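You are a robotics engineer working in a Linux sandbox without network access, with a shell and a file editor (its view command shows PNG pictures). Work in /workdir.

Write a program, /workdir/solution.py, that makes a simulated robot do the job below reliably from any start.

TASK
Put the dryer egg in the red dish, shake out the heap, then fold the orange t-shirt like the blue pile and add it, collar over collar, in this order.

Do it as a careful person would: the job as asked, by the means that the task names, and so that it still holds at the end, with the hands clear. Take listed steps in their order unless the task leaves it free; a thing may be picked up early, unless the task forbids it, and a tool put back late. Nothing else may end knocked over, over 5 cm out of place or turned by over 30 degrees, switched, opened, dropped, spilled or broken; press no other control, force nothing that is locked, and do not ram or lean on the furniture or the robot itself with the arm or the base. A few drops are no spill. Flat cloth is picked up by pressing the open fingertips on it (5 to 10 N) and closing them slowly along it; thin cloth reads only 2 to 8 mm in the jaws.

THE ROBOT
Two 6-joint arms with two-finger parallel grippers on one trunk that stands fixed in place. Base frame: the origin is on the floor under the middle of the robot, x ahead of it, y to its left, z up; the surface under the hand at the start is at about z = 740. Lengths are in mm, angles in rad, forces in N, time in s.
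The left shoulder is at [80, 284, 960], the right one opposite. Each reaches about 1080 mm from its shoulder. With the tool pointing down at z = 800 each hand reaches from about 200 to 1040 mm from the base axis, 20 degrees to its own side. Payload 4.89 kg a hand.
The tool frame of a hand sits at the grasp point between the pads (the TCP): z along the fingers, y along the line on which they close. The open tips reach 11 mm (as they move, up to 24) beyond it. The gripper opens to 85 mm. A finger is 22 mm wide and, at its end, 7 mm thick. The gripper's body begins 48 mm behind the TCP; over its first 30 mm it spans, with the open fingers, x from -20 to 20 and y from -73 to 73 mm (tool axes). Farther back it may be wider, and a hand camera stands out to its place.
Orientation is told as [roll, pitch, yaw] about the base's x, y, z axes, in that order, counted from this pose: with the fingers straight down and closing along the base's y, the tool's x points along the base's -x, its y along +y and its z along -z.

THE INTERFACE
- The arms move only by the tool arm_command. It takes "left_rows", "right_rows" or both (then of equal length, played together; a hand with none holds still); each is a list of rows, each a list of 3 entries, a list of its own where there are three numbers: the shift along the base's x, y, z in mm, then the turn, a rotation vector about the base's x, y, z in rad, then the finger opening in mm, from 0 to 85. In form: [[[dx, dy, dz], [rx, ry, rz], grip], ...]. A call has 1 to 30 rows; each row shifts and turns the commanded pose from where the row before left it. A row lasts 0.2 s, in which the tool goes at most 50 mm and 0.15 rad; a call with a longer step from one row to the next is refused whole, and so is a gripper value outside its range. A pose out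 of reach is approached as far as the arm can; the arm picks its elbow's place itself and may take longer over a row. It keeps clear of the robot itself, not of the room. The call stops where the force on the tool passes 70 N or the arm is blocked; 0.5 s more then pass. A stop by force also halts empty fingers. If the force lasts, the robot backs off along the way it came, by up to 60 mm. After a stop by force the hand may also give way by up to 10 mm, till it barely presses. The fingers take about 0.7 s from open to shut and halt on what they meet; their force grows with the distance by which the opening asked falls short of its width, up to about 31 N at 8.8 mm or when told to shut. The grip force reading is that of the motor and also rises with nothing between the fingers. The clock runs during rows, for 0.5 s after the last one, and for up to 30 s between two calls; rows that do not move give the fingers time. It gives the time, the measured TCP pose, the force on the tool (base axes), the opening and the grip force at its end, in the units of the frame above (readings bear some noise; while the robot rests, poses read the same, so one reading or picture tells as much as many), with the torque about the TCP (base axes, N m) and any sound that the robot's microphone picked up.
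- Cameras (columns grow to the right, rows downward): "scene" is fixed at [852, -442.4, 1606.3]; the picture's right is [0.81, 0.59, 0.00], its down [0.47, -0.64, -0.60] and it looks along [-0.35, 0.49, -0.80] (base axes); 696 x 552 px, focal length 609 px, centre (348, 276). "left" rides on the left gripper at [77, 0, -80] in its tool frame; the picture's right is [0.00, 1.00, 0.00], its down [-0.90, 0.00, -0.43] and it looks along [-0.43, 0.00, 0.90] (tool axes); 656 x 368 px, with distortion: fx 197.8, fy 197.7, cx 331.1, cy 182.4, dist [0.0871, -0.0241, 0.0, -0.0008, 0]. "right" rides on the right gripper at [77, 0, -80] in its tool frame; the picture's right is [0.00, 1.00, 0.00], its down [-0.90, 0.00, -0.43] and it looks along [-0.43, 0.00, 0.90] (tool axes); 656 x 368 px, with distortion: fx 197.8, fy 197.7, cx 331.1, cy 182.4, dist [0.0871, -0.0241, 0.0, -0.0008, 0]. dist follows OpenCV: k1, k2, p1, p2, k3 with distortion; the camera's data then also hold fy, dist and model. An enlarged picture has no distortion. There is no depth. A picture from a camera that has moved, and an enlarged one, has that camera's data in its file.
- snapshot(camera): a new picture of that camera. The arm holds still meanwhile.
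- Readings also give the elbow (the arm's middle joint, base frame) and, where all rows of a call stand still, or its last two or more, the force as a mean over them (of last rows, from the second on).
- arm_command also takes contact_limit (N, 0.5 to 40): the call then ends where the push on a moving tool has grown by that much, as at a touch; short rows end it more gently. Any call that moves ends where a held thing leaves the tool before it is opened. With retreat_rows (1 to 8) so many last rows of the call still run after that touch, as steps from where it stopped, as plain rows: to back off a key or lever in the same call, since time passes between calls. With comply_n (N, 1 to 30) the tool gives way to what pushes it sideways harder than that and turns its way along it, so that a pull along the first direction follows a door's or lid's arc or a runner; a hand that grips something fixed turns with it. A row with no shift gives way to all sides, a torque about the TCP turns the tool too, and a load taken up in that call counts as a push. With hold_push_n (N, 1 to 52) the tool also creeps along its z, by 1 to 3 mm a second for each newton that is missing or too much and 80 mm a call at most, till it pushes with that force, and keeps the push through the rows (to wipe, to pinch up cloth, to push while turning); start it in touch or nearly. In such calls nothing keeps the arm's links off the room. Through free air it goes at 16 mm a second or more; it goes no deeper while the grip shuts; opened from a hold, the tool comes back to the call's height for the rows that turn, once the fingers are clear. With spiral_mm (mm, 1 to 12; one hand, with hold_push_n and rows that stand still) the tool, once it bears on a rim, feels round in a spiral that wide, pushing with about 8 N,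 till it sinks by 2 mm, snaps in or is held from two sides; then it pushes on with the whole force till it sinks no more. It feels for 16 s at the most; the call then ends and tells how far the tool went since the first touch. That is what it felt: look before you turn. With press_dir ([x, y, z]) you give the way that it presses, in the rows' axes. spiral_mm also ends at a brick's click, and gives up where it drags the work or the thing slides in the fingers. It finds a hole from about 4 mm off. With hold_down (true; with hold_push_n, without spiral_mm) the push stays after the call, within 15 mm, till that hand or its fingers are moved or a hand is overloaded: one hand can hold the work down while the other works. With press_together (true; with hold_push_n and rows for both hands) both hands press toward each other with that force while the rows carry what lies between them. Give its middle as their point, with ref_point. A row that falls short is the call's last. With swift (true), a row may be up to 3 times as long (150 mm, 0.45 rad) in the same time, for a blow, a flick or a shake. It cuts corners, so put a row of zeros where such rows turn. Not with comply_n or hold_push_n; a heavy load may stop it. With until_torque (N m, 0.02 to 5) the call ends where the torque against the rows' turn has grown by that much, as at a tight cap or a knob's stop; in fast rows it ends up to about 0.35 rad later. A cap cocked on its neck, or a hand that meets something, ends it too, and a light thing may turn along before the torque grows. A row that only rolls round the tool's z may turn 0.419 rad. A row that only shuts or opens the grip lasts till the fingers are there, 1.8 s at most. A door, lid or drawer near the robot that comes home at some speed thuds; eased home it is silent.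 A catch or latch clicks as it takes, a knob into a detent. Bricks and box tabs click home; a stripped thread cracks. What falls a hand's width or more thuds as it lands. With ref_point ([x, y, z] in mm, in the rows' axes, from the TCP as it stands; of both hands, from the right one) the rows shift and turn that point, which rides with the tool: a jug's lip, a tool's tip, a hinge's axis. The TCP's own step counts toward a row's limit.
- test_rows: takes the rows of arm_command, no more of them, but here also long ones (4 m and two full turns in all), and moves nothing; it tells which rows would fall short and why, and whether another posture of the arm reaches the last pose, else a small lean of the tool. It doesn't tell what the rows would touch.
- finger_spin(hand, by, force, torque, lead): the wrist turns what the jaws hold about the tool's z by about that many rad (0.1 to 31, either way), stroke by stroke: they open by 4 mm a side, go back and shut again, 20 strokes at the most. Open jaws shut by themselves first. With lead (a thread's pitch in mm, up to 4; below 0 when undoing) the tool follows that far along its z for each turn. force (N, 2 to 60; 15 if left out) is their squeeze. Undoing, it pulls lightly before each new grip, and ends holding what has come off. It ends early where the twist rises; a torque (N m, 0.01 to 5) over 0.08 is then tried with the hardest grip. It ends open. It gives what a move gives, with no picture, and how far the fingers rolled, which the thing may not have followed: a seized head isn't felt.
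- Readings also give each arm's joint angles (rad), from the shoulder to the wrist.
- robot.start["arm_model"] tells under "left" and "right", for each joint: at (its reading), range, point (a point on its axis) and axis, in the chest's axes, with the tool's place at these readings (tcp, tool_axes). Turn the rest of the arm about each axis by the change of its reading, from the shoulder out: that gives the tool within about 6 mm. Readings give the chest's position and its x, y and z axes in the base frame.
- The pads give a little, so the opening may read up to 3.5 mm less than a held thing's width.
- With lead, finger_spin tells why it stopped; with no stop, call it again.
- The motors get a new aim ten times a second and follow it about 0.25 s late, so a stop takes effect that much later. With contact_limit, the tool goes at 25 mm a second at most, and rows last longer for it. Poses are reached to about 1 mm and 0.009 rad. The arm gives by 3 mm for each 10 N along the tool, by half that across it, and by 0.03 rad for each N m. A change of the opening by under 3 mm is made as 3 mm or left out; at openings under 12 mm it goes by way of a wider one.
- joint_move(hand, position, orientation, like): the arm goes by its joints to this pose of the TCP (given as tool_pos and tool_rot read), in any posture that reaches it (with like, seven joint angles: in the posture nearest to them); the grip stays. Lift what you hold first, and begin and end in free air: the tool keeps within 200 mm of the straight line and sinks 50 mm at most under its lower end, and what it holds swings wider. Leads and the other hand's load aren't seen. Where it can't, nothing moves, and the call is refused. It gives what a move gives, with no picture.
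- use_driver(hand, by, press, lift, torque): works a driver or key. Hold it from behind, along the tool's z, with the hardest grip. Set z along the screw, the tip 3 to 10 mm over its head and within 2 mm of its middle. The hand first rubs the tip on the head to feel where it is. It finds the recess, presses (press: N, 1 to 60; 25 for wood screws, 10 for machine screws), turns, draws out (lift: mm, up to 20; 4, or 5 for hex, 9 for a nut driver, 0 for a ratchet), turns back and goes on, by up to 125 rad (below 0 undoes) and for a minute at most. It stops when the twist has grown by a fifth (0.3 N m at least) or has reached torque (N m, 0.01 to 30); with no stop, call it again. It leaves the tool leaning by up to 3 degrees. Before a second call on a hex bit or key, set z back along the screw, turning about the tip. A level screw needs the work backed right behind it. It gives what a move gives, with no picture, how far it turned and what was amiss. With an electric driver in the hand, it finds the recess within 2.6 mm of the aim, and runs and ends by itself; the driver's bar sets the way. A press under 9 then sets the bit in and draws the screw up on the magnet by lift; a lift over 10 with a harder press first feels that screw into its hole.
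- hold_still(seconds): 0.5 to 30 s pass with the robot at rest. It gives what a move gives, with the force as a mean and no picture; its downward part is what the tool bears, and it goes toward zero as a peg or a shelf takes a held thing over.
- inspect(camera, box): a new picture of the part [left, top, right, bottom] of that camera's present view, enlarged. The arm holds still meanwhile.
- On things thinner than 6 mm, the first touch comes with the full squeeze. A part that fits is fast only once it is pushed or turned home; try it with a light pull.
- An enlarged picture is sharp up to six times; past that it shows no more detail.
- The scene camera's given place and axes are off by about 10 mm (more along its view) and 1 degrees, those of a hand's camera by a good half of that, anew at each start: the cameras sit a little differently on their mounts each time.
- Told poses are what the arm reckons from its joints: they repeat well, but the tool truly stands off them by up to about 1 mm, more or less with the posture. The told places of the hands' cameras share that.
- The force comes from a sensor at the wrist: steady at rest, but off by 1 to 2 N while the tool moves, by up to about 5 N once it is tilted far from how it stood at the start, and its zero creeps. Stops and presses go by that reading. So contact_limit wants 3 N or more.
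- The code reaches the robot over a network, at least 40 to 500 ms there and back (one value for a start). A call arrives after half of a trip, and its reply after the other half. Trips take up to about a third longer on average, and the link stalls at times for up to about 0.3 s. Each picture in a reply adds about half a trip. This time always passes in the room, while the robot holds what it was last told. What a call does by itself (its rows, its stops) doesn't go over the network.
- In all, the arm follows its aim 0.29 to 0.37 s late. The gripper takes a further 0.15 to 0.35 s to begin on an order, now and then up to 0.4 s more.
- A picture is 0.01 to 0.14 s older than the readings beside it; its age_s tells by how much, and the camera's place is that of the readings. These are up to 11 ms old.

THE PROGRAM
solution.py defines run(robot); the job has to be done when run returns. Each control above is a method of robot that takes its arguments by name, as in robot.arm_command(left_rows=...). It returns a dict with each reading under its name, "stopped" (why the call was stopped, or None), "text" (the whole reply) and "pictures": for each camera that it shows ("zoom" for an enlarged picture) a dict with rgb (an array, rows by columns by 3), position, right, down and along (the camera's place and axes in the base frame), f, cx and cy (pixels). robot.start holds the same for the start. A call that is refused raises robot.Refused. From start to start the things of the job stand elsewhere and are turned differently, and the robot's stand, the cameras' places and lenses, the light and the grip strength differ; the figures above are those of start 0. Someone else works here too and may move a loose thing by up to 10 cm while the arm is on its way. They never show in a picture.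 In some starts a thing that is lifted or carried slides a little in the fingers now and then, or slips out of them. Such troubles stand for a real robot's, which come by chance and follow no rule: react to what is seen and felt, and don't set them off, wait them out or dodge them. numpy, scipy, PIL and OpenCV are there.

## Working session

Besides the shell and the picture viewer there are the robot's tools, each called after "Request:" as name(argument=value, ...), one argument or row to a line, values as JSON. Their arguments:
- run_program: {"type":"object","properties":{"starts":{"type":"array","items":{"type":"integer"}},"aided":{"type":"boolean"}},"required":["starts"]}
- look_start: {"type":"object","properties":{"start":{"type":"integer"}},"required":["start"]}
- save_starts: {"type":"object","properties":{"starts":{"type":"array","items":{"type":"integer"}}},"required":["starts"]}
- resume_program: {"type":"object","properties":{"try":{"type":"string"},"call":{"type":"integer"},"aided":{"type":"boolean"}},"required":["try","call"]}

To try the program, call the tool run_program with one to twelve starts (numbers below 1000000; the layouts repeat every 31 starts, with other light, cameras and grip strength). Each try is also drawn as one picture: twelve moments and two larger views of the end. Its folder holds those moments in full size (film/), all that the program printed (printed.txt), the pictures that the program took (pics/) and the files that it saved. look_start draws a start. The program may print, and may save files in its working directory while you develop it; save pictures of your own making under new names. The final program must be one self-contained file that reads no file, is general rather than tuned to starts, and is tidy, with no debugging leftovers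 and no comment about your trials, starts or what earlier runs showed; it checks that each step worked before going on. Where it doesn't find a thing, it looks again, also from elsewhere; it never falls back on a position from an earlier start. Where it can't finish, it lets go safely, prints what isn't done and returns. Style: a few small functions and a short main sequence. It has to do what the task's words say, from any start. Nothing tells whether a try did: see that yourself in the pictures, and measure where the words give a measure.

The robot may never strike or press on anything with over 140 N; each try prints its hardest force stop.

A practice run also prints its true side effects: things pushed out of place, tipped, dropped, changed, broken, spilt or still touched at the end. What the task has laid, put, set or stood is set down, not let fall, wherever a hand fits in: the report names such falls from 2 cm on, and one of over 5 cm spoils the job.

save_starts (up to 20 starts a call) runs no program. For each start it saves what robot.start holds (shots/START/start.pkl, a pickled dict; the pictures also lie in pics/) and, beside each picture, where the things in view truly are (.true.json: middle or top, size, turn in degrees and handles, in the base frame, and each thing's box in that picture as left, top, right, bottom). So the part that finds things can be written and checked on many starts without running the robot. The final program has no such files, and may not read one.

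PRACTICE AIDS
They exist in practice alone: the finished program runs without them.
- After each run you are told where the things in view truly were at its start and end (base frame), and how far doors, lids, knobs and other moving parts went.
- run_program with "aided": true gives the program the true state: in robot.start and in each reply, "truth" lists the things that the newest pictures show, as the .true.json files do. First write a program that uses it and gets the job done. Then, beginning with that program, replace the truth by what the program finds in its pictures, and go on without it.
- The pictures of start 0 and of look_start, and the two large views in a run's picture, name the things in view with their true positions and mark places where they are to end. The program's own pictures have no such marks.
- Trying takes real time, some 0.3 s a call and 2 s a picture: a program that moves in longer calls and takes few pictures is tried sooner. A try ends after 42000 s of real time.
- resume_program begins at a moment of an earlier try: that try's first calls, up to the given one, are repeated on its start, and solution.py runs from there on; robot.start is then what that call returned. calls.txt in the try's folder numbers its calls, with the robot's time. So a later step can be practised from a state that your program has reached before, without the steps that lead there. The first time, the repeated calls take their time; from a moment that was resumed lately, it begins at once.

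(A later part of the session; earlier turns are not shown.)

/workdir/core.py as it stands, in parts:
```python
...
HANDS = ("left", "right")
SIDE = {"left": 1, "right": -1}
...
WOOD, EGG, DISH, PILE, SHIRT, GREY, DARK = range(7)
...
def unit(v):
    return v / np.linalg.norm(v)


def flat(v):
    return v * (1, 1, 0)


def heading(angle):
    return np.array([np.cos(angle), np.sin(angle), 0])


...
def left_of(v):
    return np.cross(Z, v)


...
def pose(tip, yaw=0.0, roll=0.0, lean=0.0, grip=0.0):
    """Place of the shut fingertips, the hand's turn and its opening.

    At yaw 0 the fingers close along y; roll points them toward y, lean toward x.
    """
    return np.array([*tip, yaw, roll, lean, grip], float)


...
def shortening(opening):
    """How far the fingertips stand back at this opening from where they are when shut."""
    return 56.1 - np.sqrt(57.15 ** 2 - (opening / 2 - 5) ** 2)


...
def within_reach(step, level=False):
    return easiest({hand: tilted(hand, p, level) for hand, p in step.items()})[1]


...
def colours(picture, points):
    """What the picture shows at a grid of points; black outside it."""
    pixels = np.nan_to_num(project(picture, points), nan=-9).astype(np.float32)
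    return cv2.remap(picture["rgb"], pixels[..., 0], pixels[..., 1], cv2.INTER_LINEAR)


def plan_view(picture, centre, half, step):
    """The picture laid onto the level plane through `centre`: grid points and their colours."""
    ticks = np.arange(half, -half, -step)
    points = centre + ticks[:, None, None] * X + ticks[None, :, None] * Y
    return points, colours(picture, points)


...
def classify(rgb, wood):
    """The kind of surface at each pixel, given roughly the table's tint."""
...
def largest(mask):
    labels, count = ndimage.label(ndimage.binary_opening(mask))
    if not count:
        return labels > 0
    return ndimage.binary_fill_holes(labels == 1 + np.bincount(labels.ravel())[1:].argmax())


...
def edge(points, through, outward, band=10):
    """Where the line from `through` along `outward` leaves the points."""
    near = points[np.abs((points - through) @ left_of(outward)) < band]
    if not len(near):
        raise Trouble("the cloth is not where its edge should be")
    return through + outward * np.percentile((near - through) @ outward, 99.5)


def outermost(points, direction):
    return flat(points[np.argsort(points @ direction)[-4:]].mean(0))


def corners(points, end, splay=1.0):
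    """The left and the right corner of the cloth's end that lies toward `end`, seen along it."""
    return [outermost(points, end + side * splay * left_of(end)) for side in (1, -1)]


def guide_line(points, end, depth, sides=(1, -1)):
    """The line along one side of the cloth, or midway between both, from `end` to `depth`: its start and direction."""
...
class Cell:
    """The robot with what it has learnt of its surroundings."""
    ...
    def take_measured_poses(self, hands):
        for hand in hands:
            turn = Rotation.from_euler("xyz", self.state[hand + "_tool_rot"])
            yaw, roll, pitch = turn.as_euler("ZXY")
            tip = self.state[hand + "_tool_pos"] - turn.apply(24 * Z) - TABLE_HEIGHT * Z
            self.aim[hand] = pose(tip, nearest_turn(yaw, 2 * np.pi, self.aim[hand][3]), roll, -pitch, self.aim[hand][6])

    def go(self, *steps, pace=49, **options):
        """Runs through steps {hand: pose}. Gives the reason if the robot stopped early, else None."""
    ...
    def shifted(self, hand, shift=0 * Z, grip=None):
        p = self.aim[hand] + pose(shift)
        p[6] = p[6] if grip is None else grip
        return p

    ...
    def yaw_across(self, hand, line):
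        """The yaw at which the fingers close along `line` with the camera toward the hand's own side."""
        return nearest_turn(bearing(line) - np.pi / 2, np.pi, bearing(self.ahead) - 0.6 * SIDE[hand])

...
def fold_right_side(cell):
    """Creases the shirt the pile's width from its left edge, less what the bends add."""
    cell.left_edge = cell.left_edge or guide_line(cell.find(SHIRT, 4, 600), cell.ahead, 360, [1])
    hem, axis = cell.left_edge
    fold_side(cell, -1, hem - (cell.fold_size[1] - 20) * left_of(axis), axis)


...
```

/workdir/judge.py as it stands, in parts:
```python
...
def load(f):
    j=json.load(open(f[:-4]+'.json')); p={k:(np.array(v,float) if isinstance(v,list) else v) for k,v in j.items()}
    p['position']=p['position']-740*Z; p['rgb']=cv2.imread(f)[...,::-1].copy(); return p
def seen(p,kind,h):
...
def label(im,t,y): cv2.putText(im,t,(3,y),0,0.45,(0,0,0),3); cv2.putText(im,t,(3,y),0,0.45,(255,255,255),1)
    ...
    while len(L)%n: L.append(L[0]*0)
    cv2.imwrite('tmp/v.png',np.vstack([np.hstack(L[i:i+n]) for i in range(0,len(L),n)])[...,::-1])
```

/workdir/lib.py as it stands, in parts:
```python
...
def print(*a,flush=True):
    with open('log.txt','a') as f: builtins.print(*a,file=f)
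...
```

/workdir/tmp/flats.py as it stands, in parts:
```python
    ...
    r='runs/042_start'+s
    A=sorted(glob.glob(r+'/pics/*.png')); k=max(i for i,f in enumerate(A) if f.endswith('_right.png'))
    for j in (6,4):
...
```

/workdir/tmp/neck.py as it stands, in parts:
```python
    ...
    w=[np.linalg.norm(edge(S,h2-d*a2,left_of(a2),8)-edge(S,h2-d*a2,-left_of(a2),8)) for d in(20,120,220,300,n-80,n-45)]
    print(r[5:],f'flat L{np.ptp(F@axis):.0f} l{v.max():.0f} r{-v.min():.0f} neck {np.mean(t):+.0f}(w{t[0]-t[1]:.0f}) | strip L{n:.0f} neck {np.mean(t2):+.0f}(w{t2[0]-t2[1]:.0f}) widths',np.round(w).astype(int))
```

```bash
cd /workdir && cat runs/050_start469/printed.txt | head -8 | cut -c1-220
```

```text
hold 150.6 l [284.0, 91.2, 766.1] F[0.1, 0.0, 3.5] w0.0 r [279.7, -185.4, 766.3] F[-1.0, -1.0, 3.6] w0.0 
hold 151.5 l [283.9, 91.1, 765.8] F[-1.6, 1.6, 14.7] w0.0 r [280.3, -184.8, 767.1] F[1.8, -0.4, 3.3] w0.0 
hold 152.4 l [283.7, 91.0, 766.6] F[0.3, -0.9, 2.6] w0.0 r [279.9, -185.1, 765.7] F[0.6, 1.9, 14.4] w0.0 
hold 153.4 l [283.5, 90.9, 767.0] F[-0.4, -0.7, 3.0] w0.0 r [280.2, -185.1, 765.3] F[-4.6, 4.7, 28.2] w0.0 
down 154.5 l [284.0, 90.9, 766.3] F[0.0, 0.0, 2.3] w0.0 r [280.0, -185.2, 766.7] F[0.6, 0.9, 3.0] w0.0 stopped in row 1 (right hand): the force on the tool passed its limit at 88 N (the reading
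hold 155.4 l [284.0, 90.8, 766.4] F[-0.6, 0.1, 1.5] w0.0 r [280.1, -185.0, 765.9] F[-0.6, 0.2, 7.0] w0.0 
hold 156.3 l [283.9, 90.8, 766.7] F[-0.4, 0.0, 1.2] w0.0 r [280.1, -185.0, 765.9] F[-0.4, 0.2, 7.0] w0.0 
hold 157.2 l [283.9, 90.8, 766.7] F[-0.2, 0.0, 1.1] w0.0 r [280.1, -185.0, 765.9] F[-0.3, 0.2, 6.5] w0.0 
```

```bash
cd /workdir && mkdir -p tmp/bad && for s in 465 469 472; do mv runs/048_start$s tmp/bad/; done; python judge.py '048_*' 300 6 b | cut -c1-120; cp tmp/v.png tmp/v2.png; cat > strips.py <<'E'
"""python strips.py RUNS : flat before and after smoothing, and strip (collar end), from the program's own pictures"""
import sys,glob,re; sys.path.insert(0,'/workdir')
from judge import *
def seen2(p,h):
    c=p['position']+p['along']*(h-p['position'][2])/p['along'][2]; G,rgb=plan_view(p,c,480,1.5)
    return flat(G[largest(ndimage.binary_closing(classify(rgb,W)==SHIRT,iterations=2))])
def neck(P,hem,axis):
    u,v=(hem-P)@axis,(P-hem)@left_of(axis); return [v[m][np.argsort(u[m])[-12:]].mean() for m in((v>10)&(v<95),(v<-10)&(v>-95))]
L=[]
for r in sorted([r for p in sys.argv[1].split(',') for r in glob.glob('runs/'+p)]):
    A=sorted(glob.glob(r+'/pics/*.png')); k=max(i for i,f in enumerate(A) if f.endswith('_right.png')); ah=heading(np.pi/4) if int(r.split('start')[1])%31==1 else X
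    if k<20: continue
    P=[load(f) for f in A[k-9:k]]; C=[seen2(p,4) for p in P]; flats=[i for i,c in enumerate(C) if np.ptp(c@left_of(ah))>430 and np.ptp(c@ah)>390]
    i,j=flats[0],flats[-1]; S=C[-1]; text=r[5:]+f' n{len(flats)}'
    for n in(i,j):
        F=C[n]; hem,axis=guide_line(F,ah,200); t=neck(F,hem,axis); v=(F-hem)@left_of(axis); text+=f' | L{np.ptp(F@axis):.0f} l{v.max():.0f} r{-v.min():.0f} neck {np.mean(t):+.0f}(w{t[0]-t[1]:.0f})'
        im=colours(P[n],hem-290*axis+5*Z+np.linspace(170,-170,215)[:,None,None]*axis+np.linspace(270,-270,340)[None,:,None]*left_of(axis)); label(im,r[-3:],14); L.append(im)
    h2,a2=guide_line(S,ah,0.8*np.ptp(S@ah)); n=np.percentile((h2-S)@a2,99.9); t2=neck(S,h2,a2)
    w=[np.linalg.norm(edge(S,h2-d*a2,left_of(a2),8)-edge(S,h2-d*a2,-left_of(a2),8)) for d in(20,120,220,300,n-80,n-45)]
    print(text,f'| strip L{n:.0f} neck {np.mean(t2):+.0f}(w{t2[0]-t2[1]:.0f})',np.round(w).astype(int))
    im=colours(P[-1],h2-(n-120)*a2+5*Z+np.linspace(140,-140,215)[:,None,None]*a2+np.linspace(140,-140,215)[None,:,None]*left_of(a2)); im[::6,107]=(0,0,255); L.append(im)
while len(L)%6: L.append(L[len(L)%3]*0)
cv2.imwrite('tmp/v.png',np.vstack([np.hstack(L[i:i+6]) for i in range(0,len(L),6)])[...,::-1])
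E
python strips.py '048_*'; mv tmp/bad/048_* runs/
```

```text
048_start466 pile 220x174 -16x+14 -8d fill 0.86 F-14 N-6 L+3 R+14 stick [16, 5, 2, 1] 
048_start467 pile 223x182 -1x+10 +2d fill 0.88 F-5 N-2 L+8 R+1 stick [10, 3, 7, 1] 
048_start468 pile 216x176 -5x-5 +5d fill 0.92 F-5 N+1 L-2 R-1 stick [10, 1, 2, 1] 
048_start470 pile 217x176 -9x-6 +1d fill 0.92 F-10 N-5 L-9 R+0 stick [8, 3, 2, 2] 
048_start471 pile 220x179 -14x-7 +0d fill 0.93 F-16 N-3 L-5 R-6 stick [6, 0, 1, 3] 
048_start473 pile 219x179 -6x-1 -0d fill 0.90 F-5 N-10 L-2 R-3 stick [9, 5, 1, 4] 
048_start474 pile 223x181 -6x-5 +3d fill 0.93 F-10 N-1 L-16 R+12 stick [10, 0, 2, 1] 
048_start475 pile 222x181 -6x+3 +6d fill 0.92 F-4 N+0 L+7 R+2 stick [11, 2, 1, 1] 
048_start476 pile 221x180 -7x+4 +6d fill 0.91 F-13 N+5 L+7 R-1 stick [6, 2, 1, 7] 
048_start466 n3 | L424 l254 r216 neck +23(w79) | L431 l253 r228 neck +12(w97) | strip L429 neck +3(w96) [161 169 173 175 172 170]
048_start467 n3 | L419 l254 r228 neck -6(w91) | L444 l258 r240 neck +7(w103) | strip L437 neck +5(w101) [163 170 168 173 174 179]
048_start468 n3 | L432 l253 r231 neck +11(w87) | L434 l254 r241 neck +5(w100) | strip L432 neck -9(w99) [160 163 168 167 165 162]
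048_start470 n3 | L432 l252 r225 neck +20(w92) | L437 l255 r232 neck +12(w101) | strip L431 neck -8(w99) [157 163 165 168 168 170]
048_start471 n3 | L422 l245 r221 neck +18(w64) | L431 l250 r236 neck +14(w92) | strip L434 neck -6(w94) [157 164 165 166 166 161]
048_start473 n3 | L428 l253 r213 neck +21(w65) | L440 l260 r233 neck +14(w102) | strip L436 neck -4(w98) [164 171 171 171 174 170]
048_start474 n3 | L441 l252 r221 neck +24(w75) | L443 l257 r237 neck +14(w102) | strip L438 neck -4(w97) [163 174 171 171 171 168]
048_start475 n3 | L431 l248 r218 neck +3(w49) | L444 l252 r231 neck +7(w104) | strip L439 neck -4(w101) [174 178 174 174 175 174]
048_start476 n3 | L437 l253 r221 neck +22(w75) | L440 l249 r228 neck +5(w97) | strip L435 neck +15(w97) [177 175 170 165 167 167]
```

View /workdir/tmp/v.png

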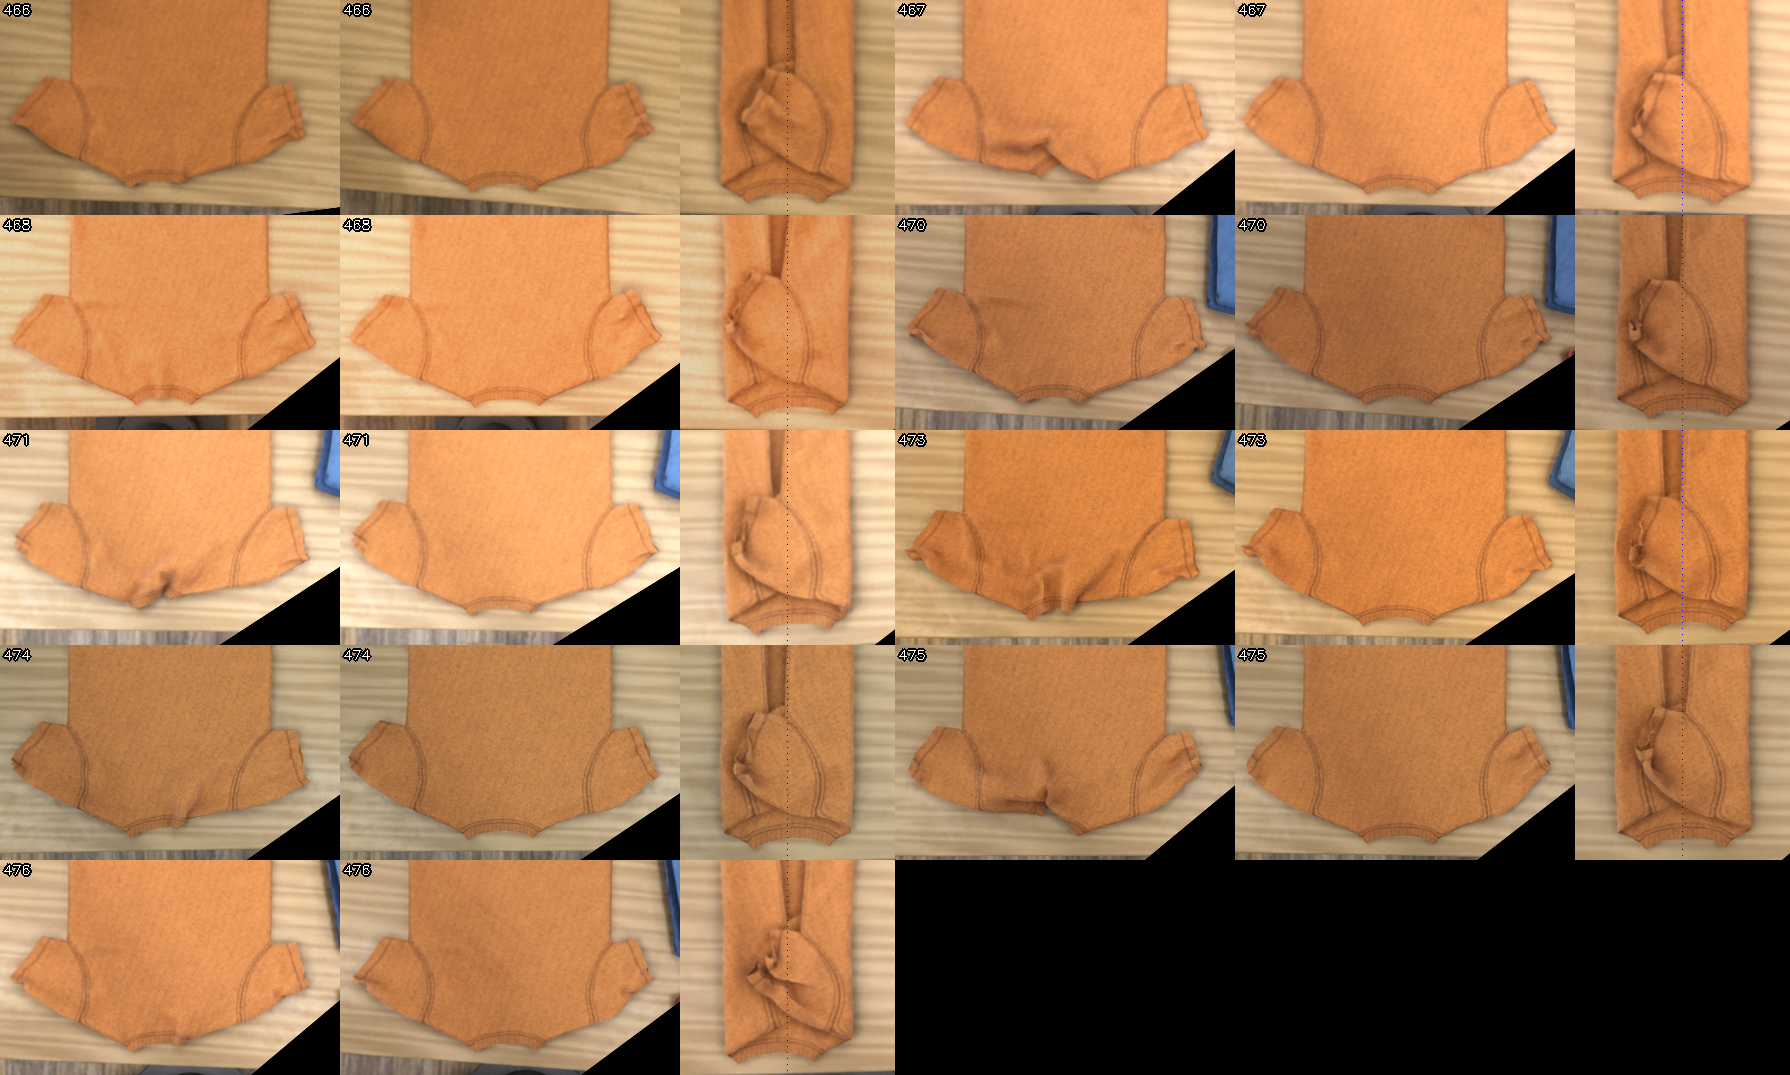

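View /workdir/tmp/v2.png

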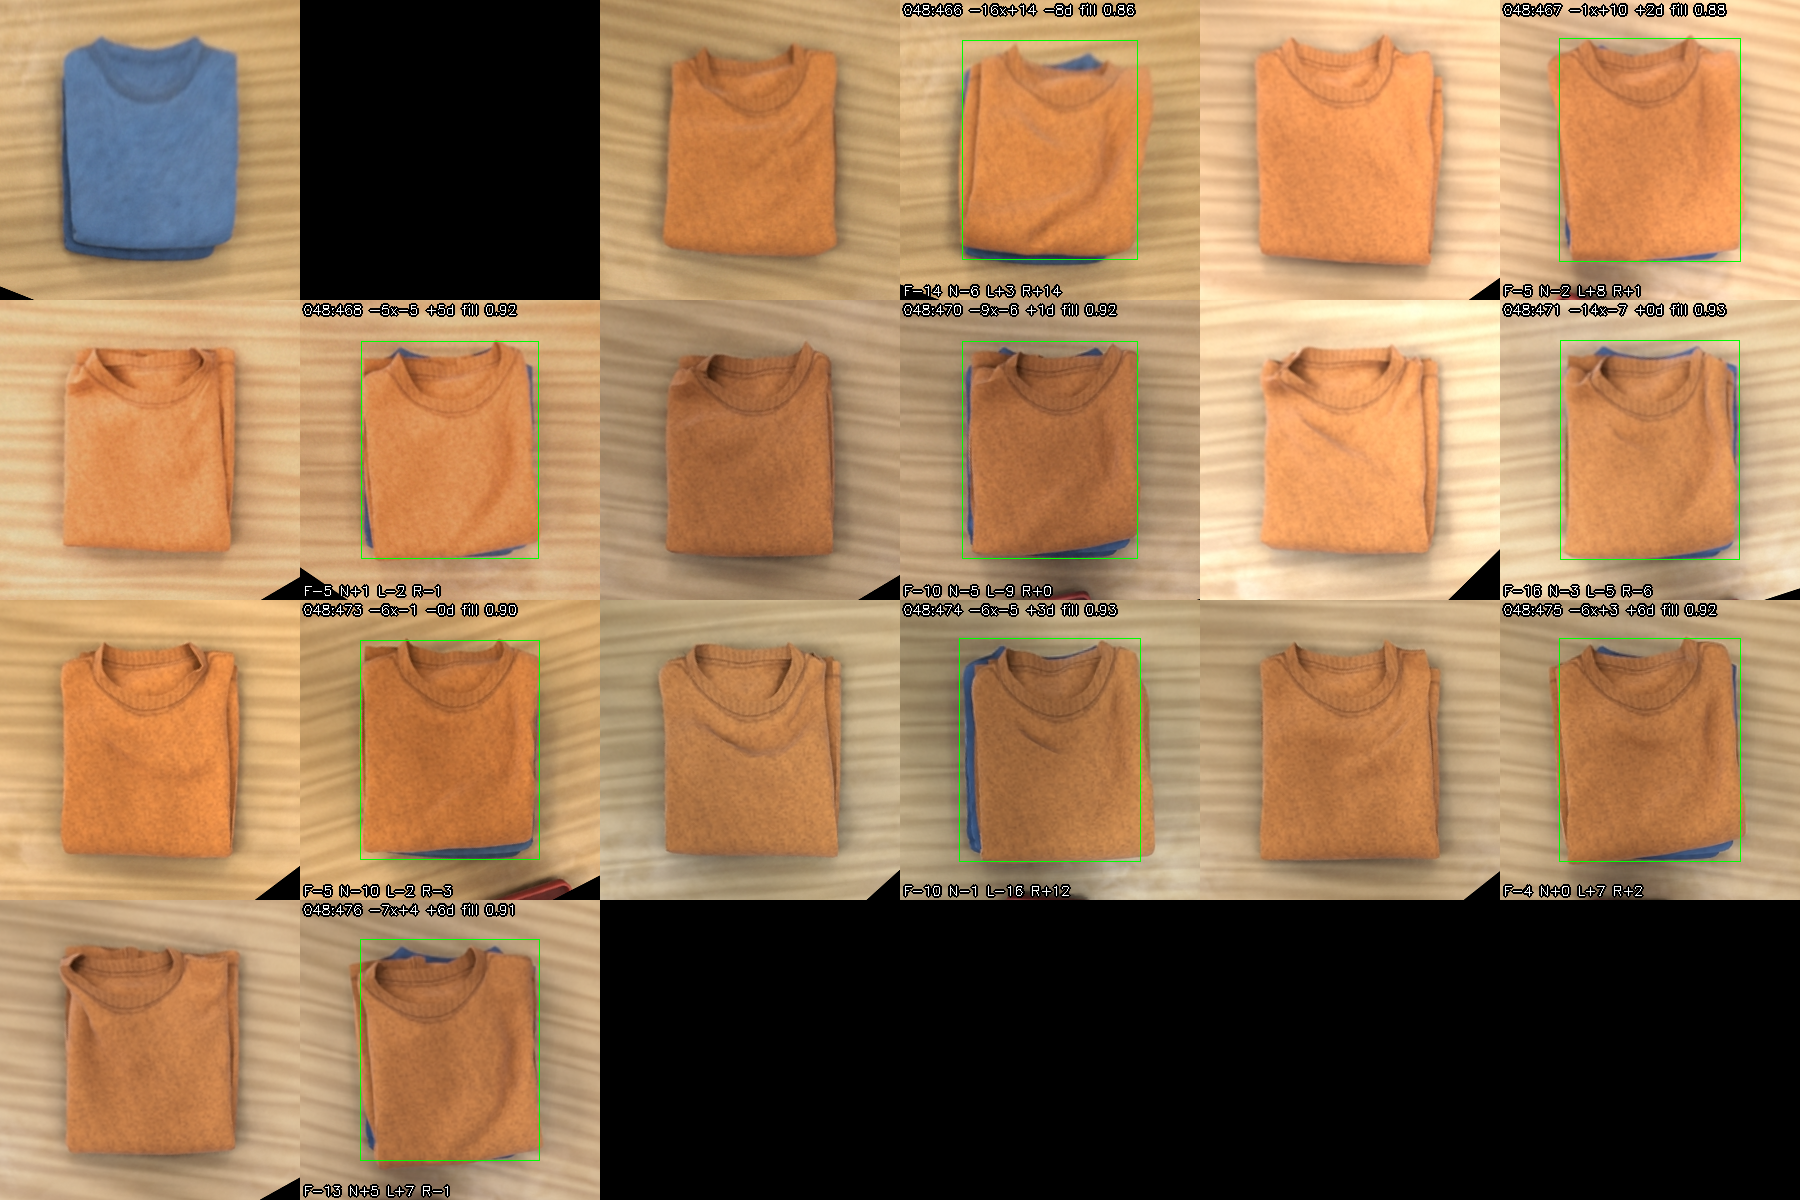

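```bash
cd /workdir && cat > tmp/lefts.py <<'E'
import sys,glob,re; sys.path.insert(0,'/workdir')
from judge import *
def seen2(p,h):
    c=p['position']+p['along']*(h-p['position'][2])/p['along'][2]; G,rgb=plan_view(p,c,480,1.5)
    return flat(G[largest(ndimage.binary_closing(classify(rgb,W)==SHIRT,iterations=2))])
L=[]
for r in sorted([r for p in sys.argv[1].split(',') for r in glob.glob('runs/'+p)]):
    A=sorted(glob.glob(r+'/pics/*.png')); k=max(i for i,f in enumerate(A) if f.endswith('_right.png')); ah=heading(np.pi/4) if int(r.split('start')[1])%31==1 else X
    if k<20: continue
    P=[load(f) for f in A[k-9:k]]; C=[seen2(p,4) for p in P]; j=[i for i,c in enumerate(C) if np.ptp(c@left_of(ah))>430 and np.ptp(c@ah)>390][-1]
    F,O,S=C[j],C[j+1],C[-1]; hem,axis=guide_line(F,ah,200); nk=np.mean(corners(F,-axis,.17),0); axis=unit(hem-nk); lf=left_of(axis)
    lat=lambda p:(p-hem)@lf
    def e(Q,d,s): return lat(edge(Q,hem-d*axis,s*lf,6))
    cuff=outermost(F,lf)
    print(r[5:],f'cuff {lat(cuff):.0f}@{(hem-cuff)@axis:.0f} | right edge moved',[round(e(O,d,-1)-e(F,d,-1)) for d in(30,120,200)],'cuff',round(lat(outermost(O,-lf))-lat(outermost(F,-lf))),'tips',[round(lat(t)) for t in corners(F,-axis,.17)],'->',[round(lat(t)) for t in corners(O,-axis,.17)],'->',[round(lat(t)) for t in corners(S,-axis,.17)],'left edge',[round(e(O,d,1)) for d in(30,120,220,300,380)],'->',[round(e(S,d,1)) for d in(30,220,380)],'right',[round(e(S,d,-1)) for d in(30,220,380)])
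    im=colours(P[j+1],hem-220*axis-60*lf+5*Z+np.linspace(250,-250,400)[:,None,None]*axis+np.linspace(220,-220,352)[None,:,None]*lf); im[::6,128]=(0,0,255); label(im,r[-3:],14); L.append(im)
while len(L)%5: L.append(L[0]*0)
cv2.imwrite('tmp/v.png',np.vstack([np.hstack(L[i:i+5]) for i in range(0,len(L),5)])[...,::-1])
E
python tmp/lefts.py '048_*'
```

```text
048_start466 cuff 244@315 | right edge moved [4, 7, 7] cuff 12 tips [-49, 49] -> [-42, 52] -> [-31, 68] left edge [89, 91, 88, 84, 83] -> [88, 96, 100] right [-74, -75, -69]
048_start467 cuff 252@312 | right edge moved [3, 3, 5] cuff 15 tips [-53, 53] -> [-42, 55] -> [-36, 66] left edge [101, 98, 89, 85, 86] -> [106, 99, 102] right [-59, -71, -77]
048_start468 cuff 251@315 | right edge moved [1, 0, -2] cuff -1 tips [-52, 52] -> [-56, 40] -> [-65, 36] left edge [87, 88, 82, 78, 76] -> [84, 80, 75] right [-72, -85, -85]
048_start470 cuff 245@302 | right edge moved [12, 9, 8] cuff 10 tips [-50, 50] -> [-46, 50] -> [-55, 46] left edge [93, 93, 87, 83, 85] -> [86, 85, 89] right [-71, -79, -83]
048_start471 cuff 239@297 | right edge moved [4, 3, 4] cuff 5 tips [-48, 48] -> [-47, 42] -> [-29, 65] left edge [89, 89, 83, 80, 77] -> [84, 96, 101] right [-77, -69, -59]
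048_start473 cuff 248@314 | right edge moved [10, 10, 6] cuff 7 tips [-51, 51] -> [-50, 44] -> [-37, 64] left edge [100, 100, 90, 85, 83] -> [98, 101, 104] right [-69, -70, -65]
048_start474 cuff 245@306 | right edge moved [14, 12, 9] cuff 10 tips [-52, 52] -> [-50, 41] -> [-41, 58] left edge [104, 101, 89, 82, 80] -> [101, 101, 99] right [-65, -70, -69]
048_start475 cuff 246@319 | right edge moved [8, 7, 8] cuff 7 tips [-53, 53] -> [-45, 54] -> [-36, 67] left edge [96, 94, 90, 86, 89] -> [97, 99, 102] right [-80, -75, -72]
048_start476 cuff 245@311 | right edge moved [14, 15, 18] cuff 26 tips [-49, 49] -> [-20, 78] -> [-3, 96] left edge [88, 88, 86, 86, 90] -> [89, 100, 111] right [-90, -70, -56]
```

View /workdir/tmp/v.png

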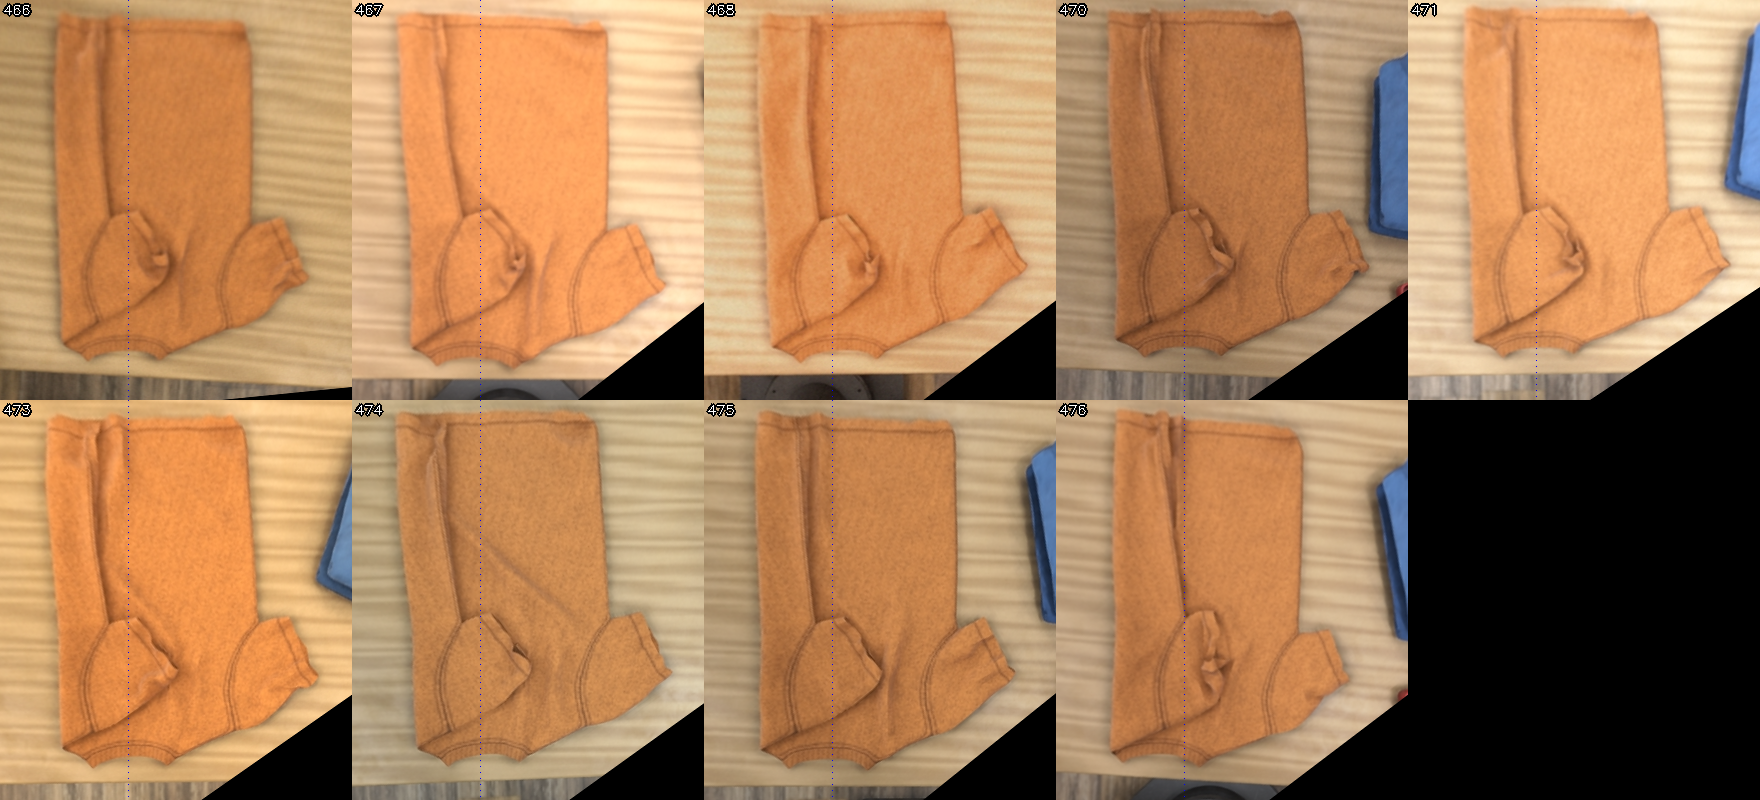

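```bash
cd /workdir && for s in 466 467 468 470 471 473 474 475 476; do python - $s <<'E'
import sys
L=[l.split() for l in open(f'runs/048_start{sys.argv[1]}/calls.txt')]
k=max(i for i,l in enumerate(L) if l[3]=='snapshot')
print(sys.argv[1],' '.join('|' if l[3]!='arm_command' else f'{float(l[1])-float(p[1]):.1f}' for p,l in zip(L[k-52:k],L[k-51:k+1])))
E
done
```

```text
466 1.2 2.1 7.0 3.3 1.7 4.5 | 4.1 1.6 1.5 1.2 1.3 2.4 1.5 3.6 | 1.8 | 4.1 1.7 1.4 2.1 2.5 2.3 1.8 1.5 4.3 | 1.9 | 1.9 | 5.3 2.5 1.5 1.2 2.1 2.5 2.2 1.9 1.4 4.3 | 1.9 | 4.0 1.7 1.4 6.1 2.9 2.9 |
467 6.7 2.5 1.1 4.1 | 3.3 1.4 1.2 1.9 1.2 3.3 | 1.5 | 5.9 1.3 1.2 0.9 1.0 1.9 2.2 2.0 1.5 1.2 4.0 | 1.4 | 1.5 | 5.6 1.4 2.0 1.0 0.9 1.8 2.2 1.9 1.6 1.2 3.6 | 1.4 | 3.9 1.3 1.2 0.9 2.8 1.0 2.7 |
468 1.3 1.0 1.7 6.8 1.5 1.4 4.0 | 3.7 1.4 1.2 0.9 1.8 1.2 3.4 | 1.6 | 4.0 1.4 2.1 0.9 2.3 3.1 2.0 1.6 1.1 4.6 | 1.5 | 1.4 | 6.0 1.4 1.1 1.0 1.6 2.2 1.9 1.6 1.2 3.9 | 1.5 | 4.1 1.5 1.1 3.0 2.6 |
470 0.9 1.1 1.6 6.7 2.5 1.2 4.2 | 4.1 2.3 1.2 2.0 1.2 3.2 | 1.6 | 7.0 1.3 1.2 1.0 1.0 5.7 3.5 2.9 1.6 1.3 4.6 | 1.5 | 2.4 | 5.1 1.4 1.2 1.8 3.3 2.0 1.6 1.2 5.3 | 1.6 | 3.6 1.4 1.1 2.8 2.0 2.7 |
471 1.1 0.9 1.5 6.7 1.3 1.2 4.1 | 4.3 2.2 1.1 1.7 1.1 3.1 | 1.4 | 7.0 1.3 1.1 2.3 2.5 2.1 1.5 1.1 4.5 | 1.4 | 1.5 | 5.2 1.3 1.1 0.9 2.1 2.7 1.9 1.5 1.1 4.6 | 1.4 | 4.3 1.3 1.1 0.9 2.9 1.9 2.5 |
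473 2.1 1.1 1.9 6.8 2.5 1.3 4.8 | 4.3 1.2 1.1 0.9 2.3 1.1 3.1 | 1.4 | 7.9 2.1 1.1 0.9 5.7 2.7 2.0 1.5 1.1 4.5 | 1.5 | 1.3 | 5.5 2.1 1.1 1.4 2.3 2.3 1.4 1.1 3.6 | 1.4 | 3.5 1.3 1.1 5.7 1.9 2.6 |
474 1.8 6.9 2.1 1.3 4.3 | 4.6 2.6 1.3 1.1 2.0 1.3 3.6 | 1.8 | 4.5 1.6 1.3 1.1 5.9 3.4 1.9 2.3 1.3 4.6 | 1.6 | 1.7 | 7.3 1.5 1.3 1.0 1.1 1.9 3.2 3.0 2.7 1.2 3.8 | 1.7 | 4.6 1.4 1.3 3.4 1.8 2.8 |
475 1.4 1.3 0.9 1.7 7.6 1.7 1.2 4.9 | 4.0 1.3 1.2 1.9 2.0 3.0 | 1.5 | 4.0 1.3 1.1 1.8 2.2 1.9 1.6 1.1 4.1 | 1.5 | 1.5 | 5.5 2.3 1.1 0.9 2.2 2.3 2.0 1.5 1.3 3.2 | 1.5 | 3.3 1.4 1.1 3.6 2.3 2.7 |
476 1.4 2.0 6.9 2.0 1.3 3.8 | 3.6 1.6 1.3 2.4 1.4 3.4 | 1.8 | 6.3 1.5 1.4 2.8 1.8 1.4 2.8 2.4 2.1 1.8 1.4 4.3 | 1.8 | 1.8 | 5.1 1.6 1.3 2.0 3.3 2.0 1.8 1.3 4.3 | 2.0 | 3.6 1.6 1.4 5.9 1.5 3.5 |
```

```bash
cd /workdir && cat > solution.py <<'E'
import sys; sys.path.insert(0,'/workdir')
from core import *
def run(robot):
    c=Cell(robot); out=open('log.txt','w')
    def show(t):
        r=c.state; print(t,r.get('clock'),*[f"{h[0]} {r[h+'_tool_pos']} F{r[h+'_force'][2]} w{r[h+'_gripper_width']}" for h in HANDS],(r.get('stopped') or '')[:80],file=out,flush=True)
    def holds(t,n=4):
        for _ in range(n): c.go({h:c.shifted(h) for h in HANDS}); show(t)
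    up=lambda S,z:{h:p+pose(z*Z) for h,p in S.items()}
    A={h:pose((*c.aim[h][:2],0),*c.aim[h][3:6]) for h in HANDS}
    c.go(up(A,25)); c.go(up(A,7)); c.go(A,pace=1.5); show('shut slow'); holds('shut slow')
    c.go(up(A,25))
    low=within_reach({'left':pose((335,200,0),c.yaw_across('left',X),grip=40),'right':pose((312,-295,0),c.yaw_across('right',X),grip=40)},level=True)
    print(low,file=out); B=up(low,-shortening(40))
    c.go(up(B,25)); c.go(up(B,10),B); show('open fast'); holds('open fast',3); c.go({h:c.shifted(h,-1.2*Z) for h in HANDS}); holds('open fast deeper',3)
    c.go(up(B,25)); c.go(up(B,6)); c.go(up(B,-1.2),pace=1.5); show('open slow'); holds('open slow',3)
    c.go({h:c.shifted(h,grip=0) for h in HANDS}); show('closed'); holds('closed',3)
    c.go(up(B,25)); c.go(up(B,4)); c.go(*[up(B,4)]*6,hold_push_n=6); show('push'); print(c.state['text'],file=out); c.take_measured_poses(HANDS)
    c.go({h:c.shifted(h,grip=0) for h in HANDS},hold_push_n=6); show('push closed'); c.take_measured_poses(HANDS); holds('after',2)
    c.go(up(B,40))
E
```

```text
(no output)
```

Request:
resume_program(
  try="048_start469",
  call=79,
  aided=false,
)

```text
start 469: the program ran to its end; ended at 189 s after 34 calls; force stops 3, the hardest at 110 N; side effects: none; picture: runs/051_start469/film.png
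truly, at the start (base frame, mm): dryer egg middle [304.0, -554.0, 761.0], turned 175.0 degrees; egg dish top [281.0, -708.0, 745.0], turned -93.0 degrees; orange t-shirt middle [483.0, -94.0, 770.0], its own corners (two of the hem, then the upper outer ends) [[451.0, -106.0, 748.0], [477.0, -112.0, 741.0], [542.0, -179.0, 741.0], [454.0, 6.0, 742.0]], the middle of its top edge [526.0, -76.0, 742.0], 22% lying open; red dish middle [281.0, -708.0, 755.0], turned -93.0 degrees
truly, at the end (base frame, mm): dryer egg middle [278.0, -704.0, 766.0], turned -149.0 degrees; egg dish top [281.0, -708.0, 745.0], turned -93.0 degrees; orange t-shirt middle [426.0, -56.0, 744.0], its own corners (two of the hem, then the upper outer ends) [[647.0, 95.0, 751.0], [642.0, -214.0, 742.0], [307.0, -275.0, 744.0], [329.0, 189.0, 754.0]], the middle of its top edge [234.0, -52.0, 744.0], 95% lying open; red dish middle [281.0, -708.0, 755.0], turned -93.0 degrees
```

```bash
cd /workdir; grep -v "^left\|^right\|^chest" runs/051_start469/log.txt | cut -c1-230
```

```text
shut slow 153.2 l [284.2, 91.2, 766.4] F3.7 w0.0 r [280.2, -185.3, 767.3] F3.5 w0.0 
shut slow 154.1 l [283.5, 91.1, 766.8] F3.9 w0.0 r [281.0, -184.6, 765.4] F89.0 w0.0 
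shut slow 154.8 l [284.3, 91.1, 766.0] F6.7 w0.0 r [280.8, -184.3, 766.2] F4.2 w0.0 stopped in row 1 (right hand): the force on the tool passed its limit at 82 N (t
shut slow 155.7 l [284.1, 91.0, 766.8] F1.2 w0.0 r [280.8, -184.3, 766.0] F5.5 w0.0 
shut slow 156.6 l [284.2, 90.9, 766.9] F1.1 w0.0 r [280.8, -184.3, 766.0] F5.8 w0.0 
{'left': array([335.        , 200.        ,   0.        ,  -1.57079633,
         0.        ,   0.        ,  40.        ]), 'right': array([ 3.12000000e+02, -2.95000000e+02,  2.13143188e+00,  1.57079633e+00,
        0.00000000e+00, -1.95000000e-01,  4.00000000e+01])}
open fast 160.8 l [334.7, 199.4, 763.8] F0.7 w40.0 r [312.5, -289.8, 764.1] F1.5 w40.0 
open fast 161.8 l [334.7, 199.5, 763.9] F1.0 w40.0 r [312.5, -289.8, 764.2] F1.2 w40.0 
open fast 162.7 l [334.7, 199.5, 763.9] F1.0 w40.0 r [312.5, -289.8, 764.2] F1.3 w40.0 
open fast 163.6 l [334.7, 199.5, 763.9] F1.1 w40.0 r [312.5, -289.8, 764.2] F1.4 w40.0 
open fast deeper 165.5 l [334.7, 199.5, 762.8] F0.7 w40.0 r [312.6, -289.8, 764.1] F4.1 w40.0 
open fast deeper 166.5 l [334.7, 199.5, 762.8] F0.8 w40.0 r [312.6, -289.8, 764.1] F3.8 w40.0 
open fast deeper 167.4 l [334.7, 199.5, 762.8] F0.7 w40.0 r [312.6, -289.8, 764.1] F4.0 w40.0 
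open slow 171.0 l [334.8, 199.4, 763.3] F0.9 w40.0 r [312.7, -289.7, 764.1] F4.3 w40.0 
open slow 171.9 l [334.7, 199.4, 763.3] F0.9 w40.0 r [312.7, -289.7, 764.1] F4.5 w40.0 
open slow 172.8 l [334.7, 199.4, 763.3] F1.1 w40.0 r [312.7, -289.7, 764.1] F4.7 w40.0 
open slow 173.7 l [334.7, 199.4, 763.3] F1.0 w40.0 r [312.7, -289.7, 764.1] F4.6 w40.0 
closed 175.6 l [334.4, 199.6, 764.3] F0.9 w1.6 r [312.8, -289.6, 766.9] F2.0 w1.6 stopped in row 1 (right hand): the force on the tool passed its limit at 70 N (t
closed 177.1 l [334.6, 199.5, 764.4] F1.0 w1.6 r [312.3, -290.1, 765.6] F0.9 w1.6 
closed 178.0 l [334.6, 199.4, 764.5] F1.1 w1.6 r [312.3, -290.1, 765.6] F0.8 w1.6 
closed 178.9 l [334.6, 199.4, 764.4] F0.8 w1.6 r [312.3, -290.1, 765.7] F0.8 w1.6 
push 183.3 l [334.6, 200.5, 762.4] F7.7 w39.7 r [311.2, -291.7, 764.0] F4.2 w40.5 
clock: 183.3
stops so far: 2, the hardest at 82 N
push closed 185.0 l [333.8, 200.8, 764.7] F0.2 w1.6 r [312.0, -290.9, 765.9] F0.6 w1.6 stopped in row 1 (left hand): the force on the tool passed its limit at 110 N (t
after 186.4 l [334.6, 200.7, 764.1] F1.5 w1.6 r [312.0, -291.0, 765.8] F0.5 w1.6 
after 187.3 l [334.5, 200.7, 764.1] F0.6 w1.6 r [312.0, -291.0, 765.8] F0.3 w1.6 
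```

```bash
cd /workdir && cat > solution.py <<'E'
import sys; sys.path.insert(0,'/workdir')
from core import *
def run(robot):
    c=Cell(robot); out=open('log.txt','w')
    def show(t):
        r=c.state; print(t,r.get('clock'),*[f"{h[0]} {r[h+'_tool_pos']} F{r[h+'_force'][2]} w{r[h+'_gripper_width']}" for h in HANDS],(r.get('stopped') or '')[:80],file=out,flush=True)
    def holds(t,n=4):
        for _ in range(n): c.go({h:c.shifted(h) for h in HANDS}); show(t)
    up=lambda S,z:{h:p+pose(z*Z) for h,p in S.items()}
    P={h:flat(c.aim[h][:3]) for h in HANDS}
    c.go({h:c.shifted(h,40*Z) for h in HANDS})
    for name,g,roll in(('wide',76,0),('rolled',14,0.7)):
        A={h:pose(P[h]+10*X,0,-SIDE[h]*roll,0,g) for h in HANDS}; B=up(A,-shortening(g)+(g/2+7)*np.sin(roll))
        c.go(up(B,40)); c.go(up(B,12)); show(name+' free')
        for z in(3,1,-1,-3):
            if c.go(up(B,z)): show('STOP'); break
            show(f'{name} {z}'); holds(f'{name} {z}',1 if z>0 else 3)
            if max(c.state[h+'_force'][2] for h in HANDS)>22: break
        c.go(up(B,40))
E
```

```text
(no output)
```

Request:
resume_program(
  try="048_start469",
  call=79,
  aided=false,
)

```text
start 469: the program ran to its end; ended at 177 s after 20 calls; force stops 0; side effects: none; picture: runs/052_start469/film.png
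truly, at the start (base frame, mm): dryer egg middle [304.0, -554.0, 761.0], turned 175.0 degrees; egg dish top [281.0, -708.0, 745.0], turned -93.0 degrees; orange t-shirt middle [483.0, -94.0, 770.0], its own corners (two of the hem, then the upper outer ends) [[451.0, -106.0, 748.0], [477.0, -112.0, 741.0], [542.0, -179.0, 741.0], [454.0, 6.0, 742.0]], the middle of its top edge [526.0, -76.0, 742.0], 22% lying open; red dish middle [281.0, -708.0, 755.0], turned -93.0 degrees
truly, at the end (base frame, mm): dryer egg middle [278.0, -704.0, 766.0], turned -149.0 degrees; egg dish top [281.0, -708.0, 745.0], turned -93.0 degrees; orange t-shirt middle [425.0, -56.0, 744.0], its own corners (two of the hem, then the upper outer ends) [[646.0, 95.0, 751.0], [642.0, -214.0, 742.0], [303.0, -271.0, 743.0], [322.0, 184.0, 755.0]], the middle of its top edge [234.0, -54.0, 742.0], 94% lying open
```

```bash
cd /workdir; cat runs/052_start469/log.txt | cut -c1-230
```

```text
wide free 154.4 l [294.6, 91.1, 764.3] F0.8 w76.4 r [290.4, -184.8, 764.9] F0.9 w76.7 
wide 3 155.3 l [294.6, 91.0, 756.1] F4.9 w76.7 r [290.1, -185.0, 756.3] F5.0 w77.2 
wide 3 156.2 l [294.5, 91.0, 756.1] F4.8 w76.7 r [290.0, -184.9, 756.4] F4.7 w77.2 
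wide 1 158.3 l [294.6, 90.6, 756.4] F9.4 w75.3 r [289.9, -185.0, 755.8] F7.8 w78.0 
wide 1 159.9 l [294.7, 90.6, 755.9] F8.3 w76.7 r [290.1, -184.8, 756.5] F10.2 w75.9 
wide -1 162.0 l [294.7, 90.9, 755.6] F13.9 w77.2 r [290.9, -184.3, 756.8] F22.0 w73.7 
wide -1 163.6 l [294.6, 90.9, 755.7] F13.3 w76.7 r [290.5, -184.9, 755.0] F12.2 w79.1 
wide -1 165.2 l [294.7, 90.9, 755.6] F14.2 w77.2 r [290.6, -185.1, 756.3] F14.5 w75.9 
wide -1 166.2 l [294.7, 90.9, 755.6] F13.3 w77.2 r [290.5, -185.1, 756.3] F14.0 w75.9 
wide -3 167.8 l [294.8, 90.6, 755.4] F17.4 w78.0 r [290.8, -184.4, 755.2] F17.5 w77.5 
wide -3 169.4 l [294.8, 90.7, 755.3] F17.4 w78.0 r [290.8, -184.4, 755.0] F16.8 w78.0 
wide -3 170.5 l [294.8, 90.7, 755.3] F17.4 w78.0 r [290.8, -184.4, 755.0] F16.6 w78.0 
wide -3 171.4 l [294.8, 90.7, 755.3] F17.5 w78.0 r [290.8, -184.4, 754.9] F16.6 w78.0 
rolled free 175.4 l [294.1, 102.8, 796.1] F1.7 w14.0 r [289.8, -194.0, 802.0] F0.1 w14.3 
STOP 176.4 l [294.0, 104.4, 787.5] F1.6 w14.0 r [289.7, -194.0, 802.1] F0.1 w14.3 
```

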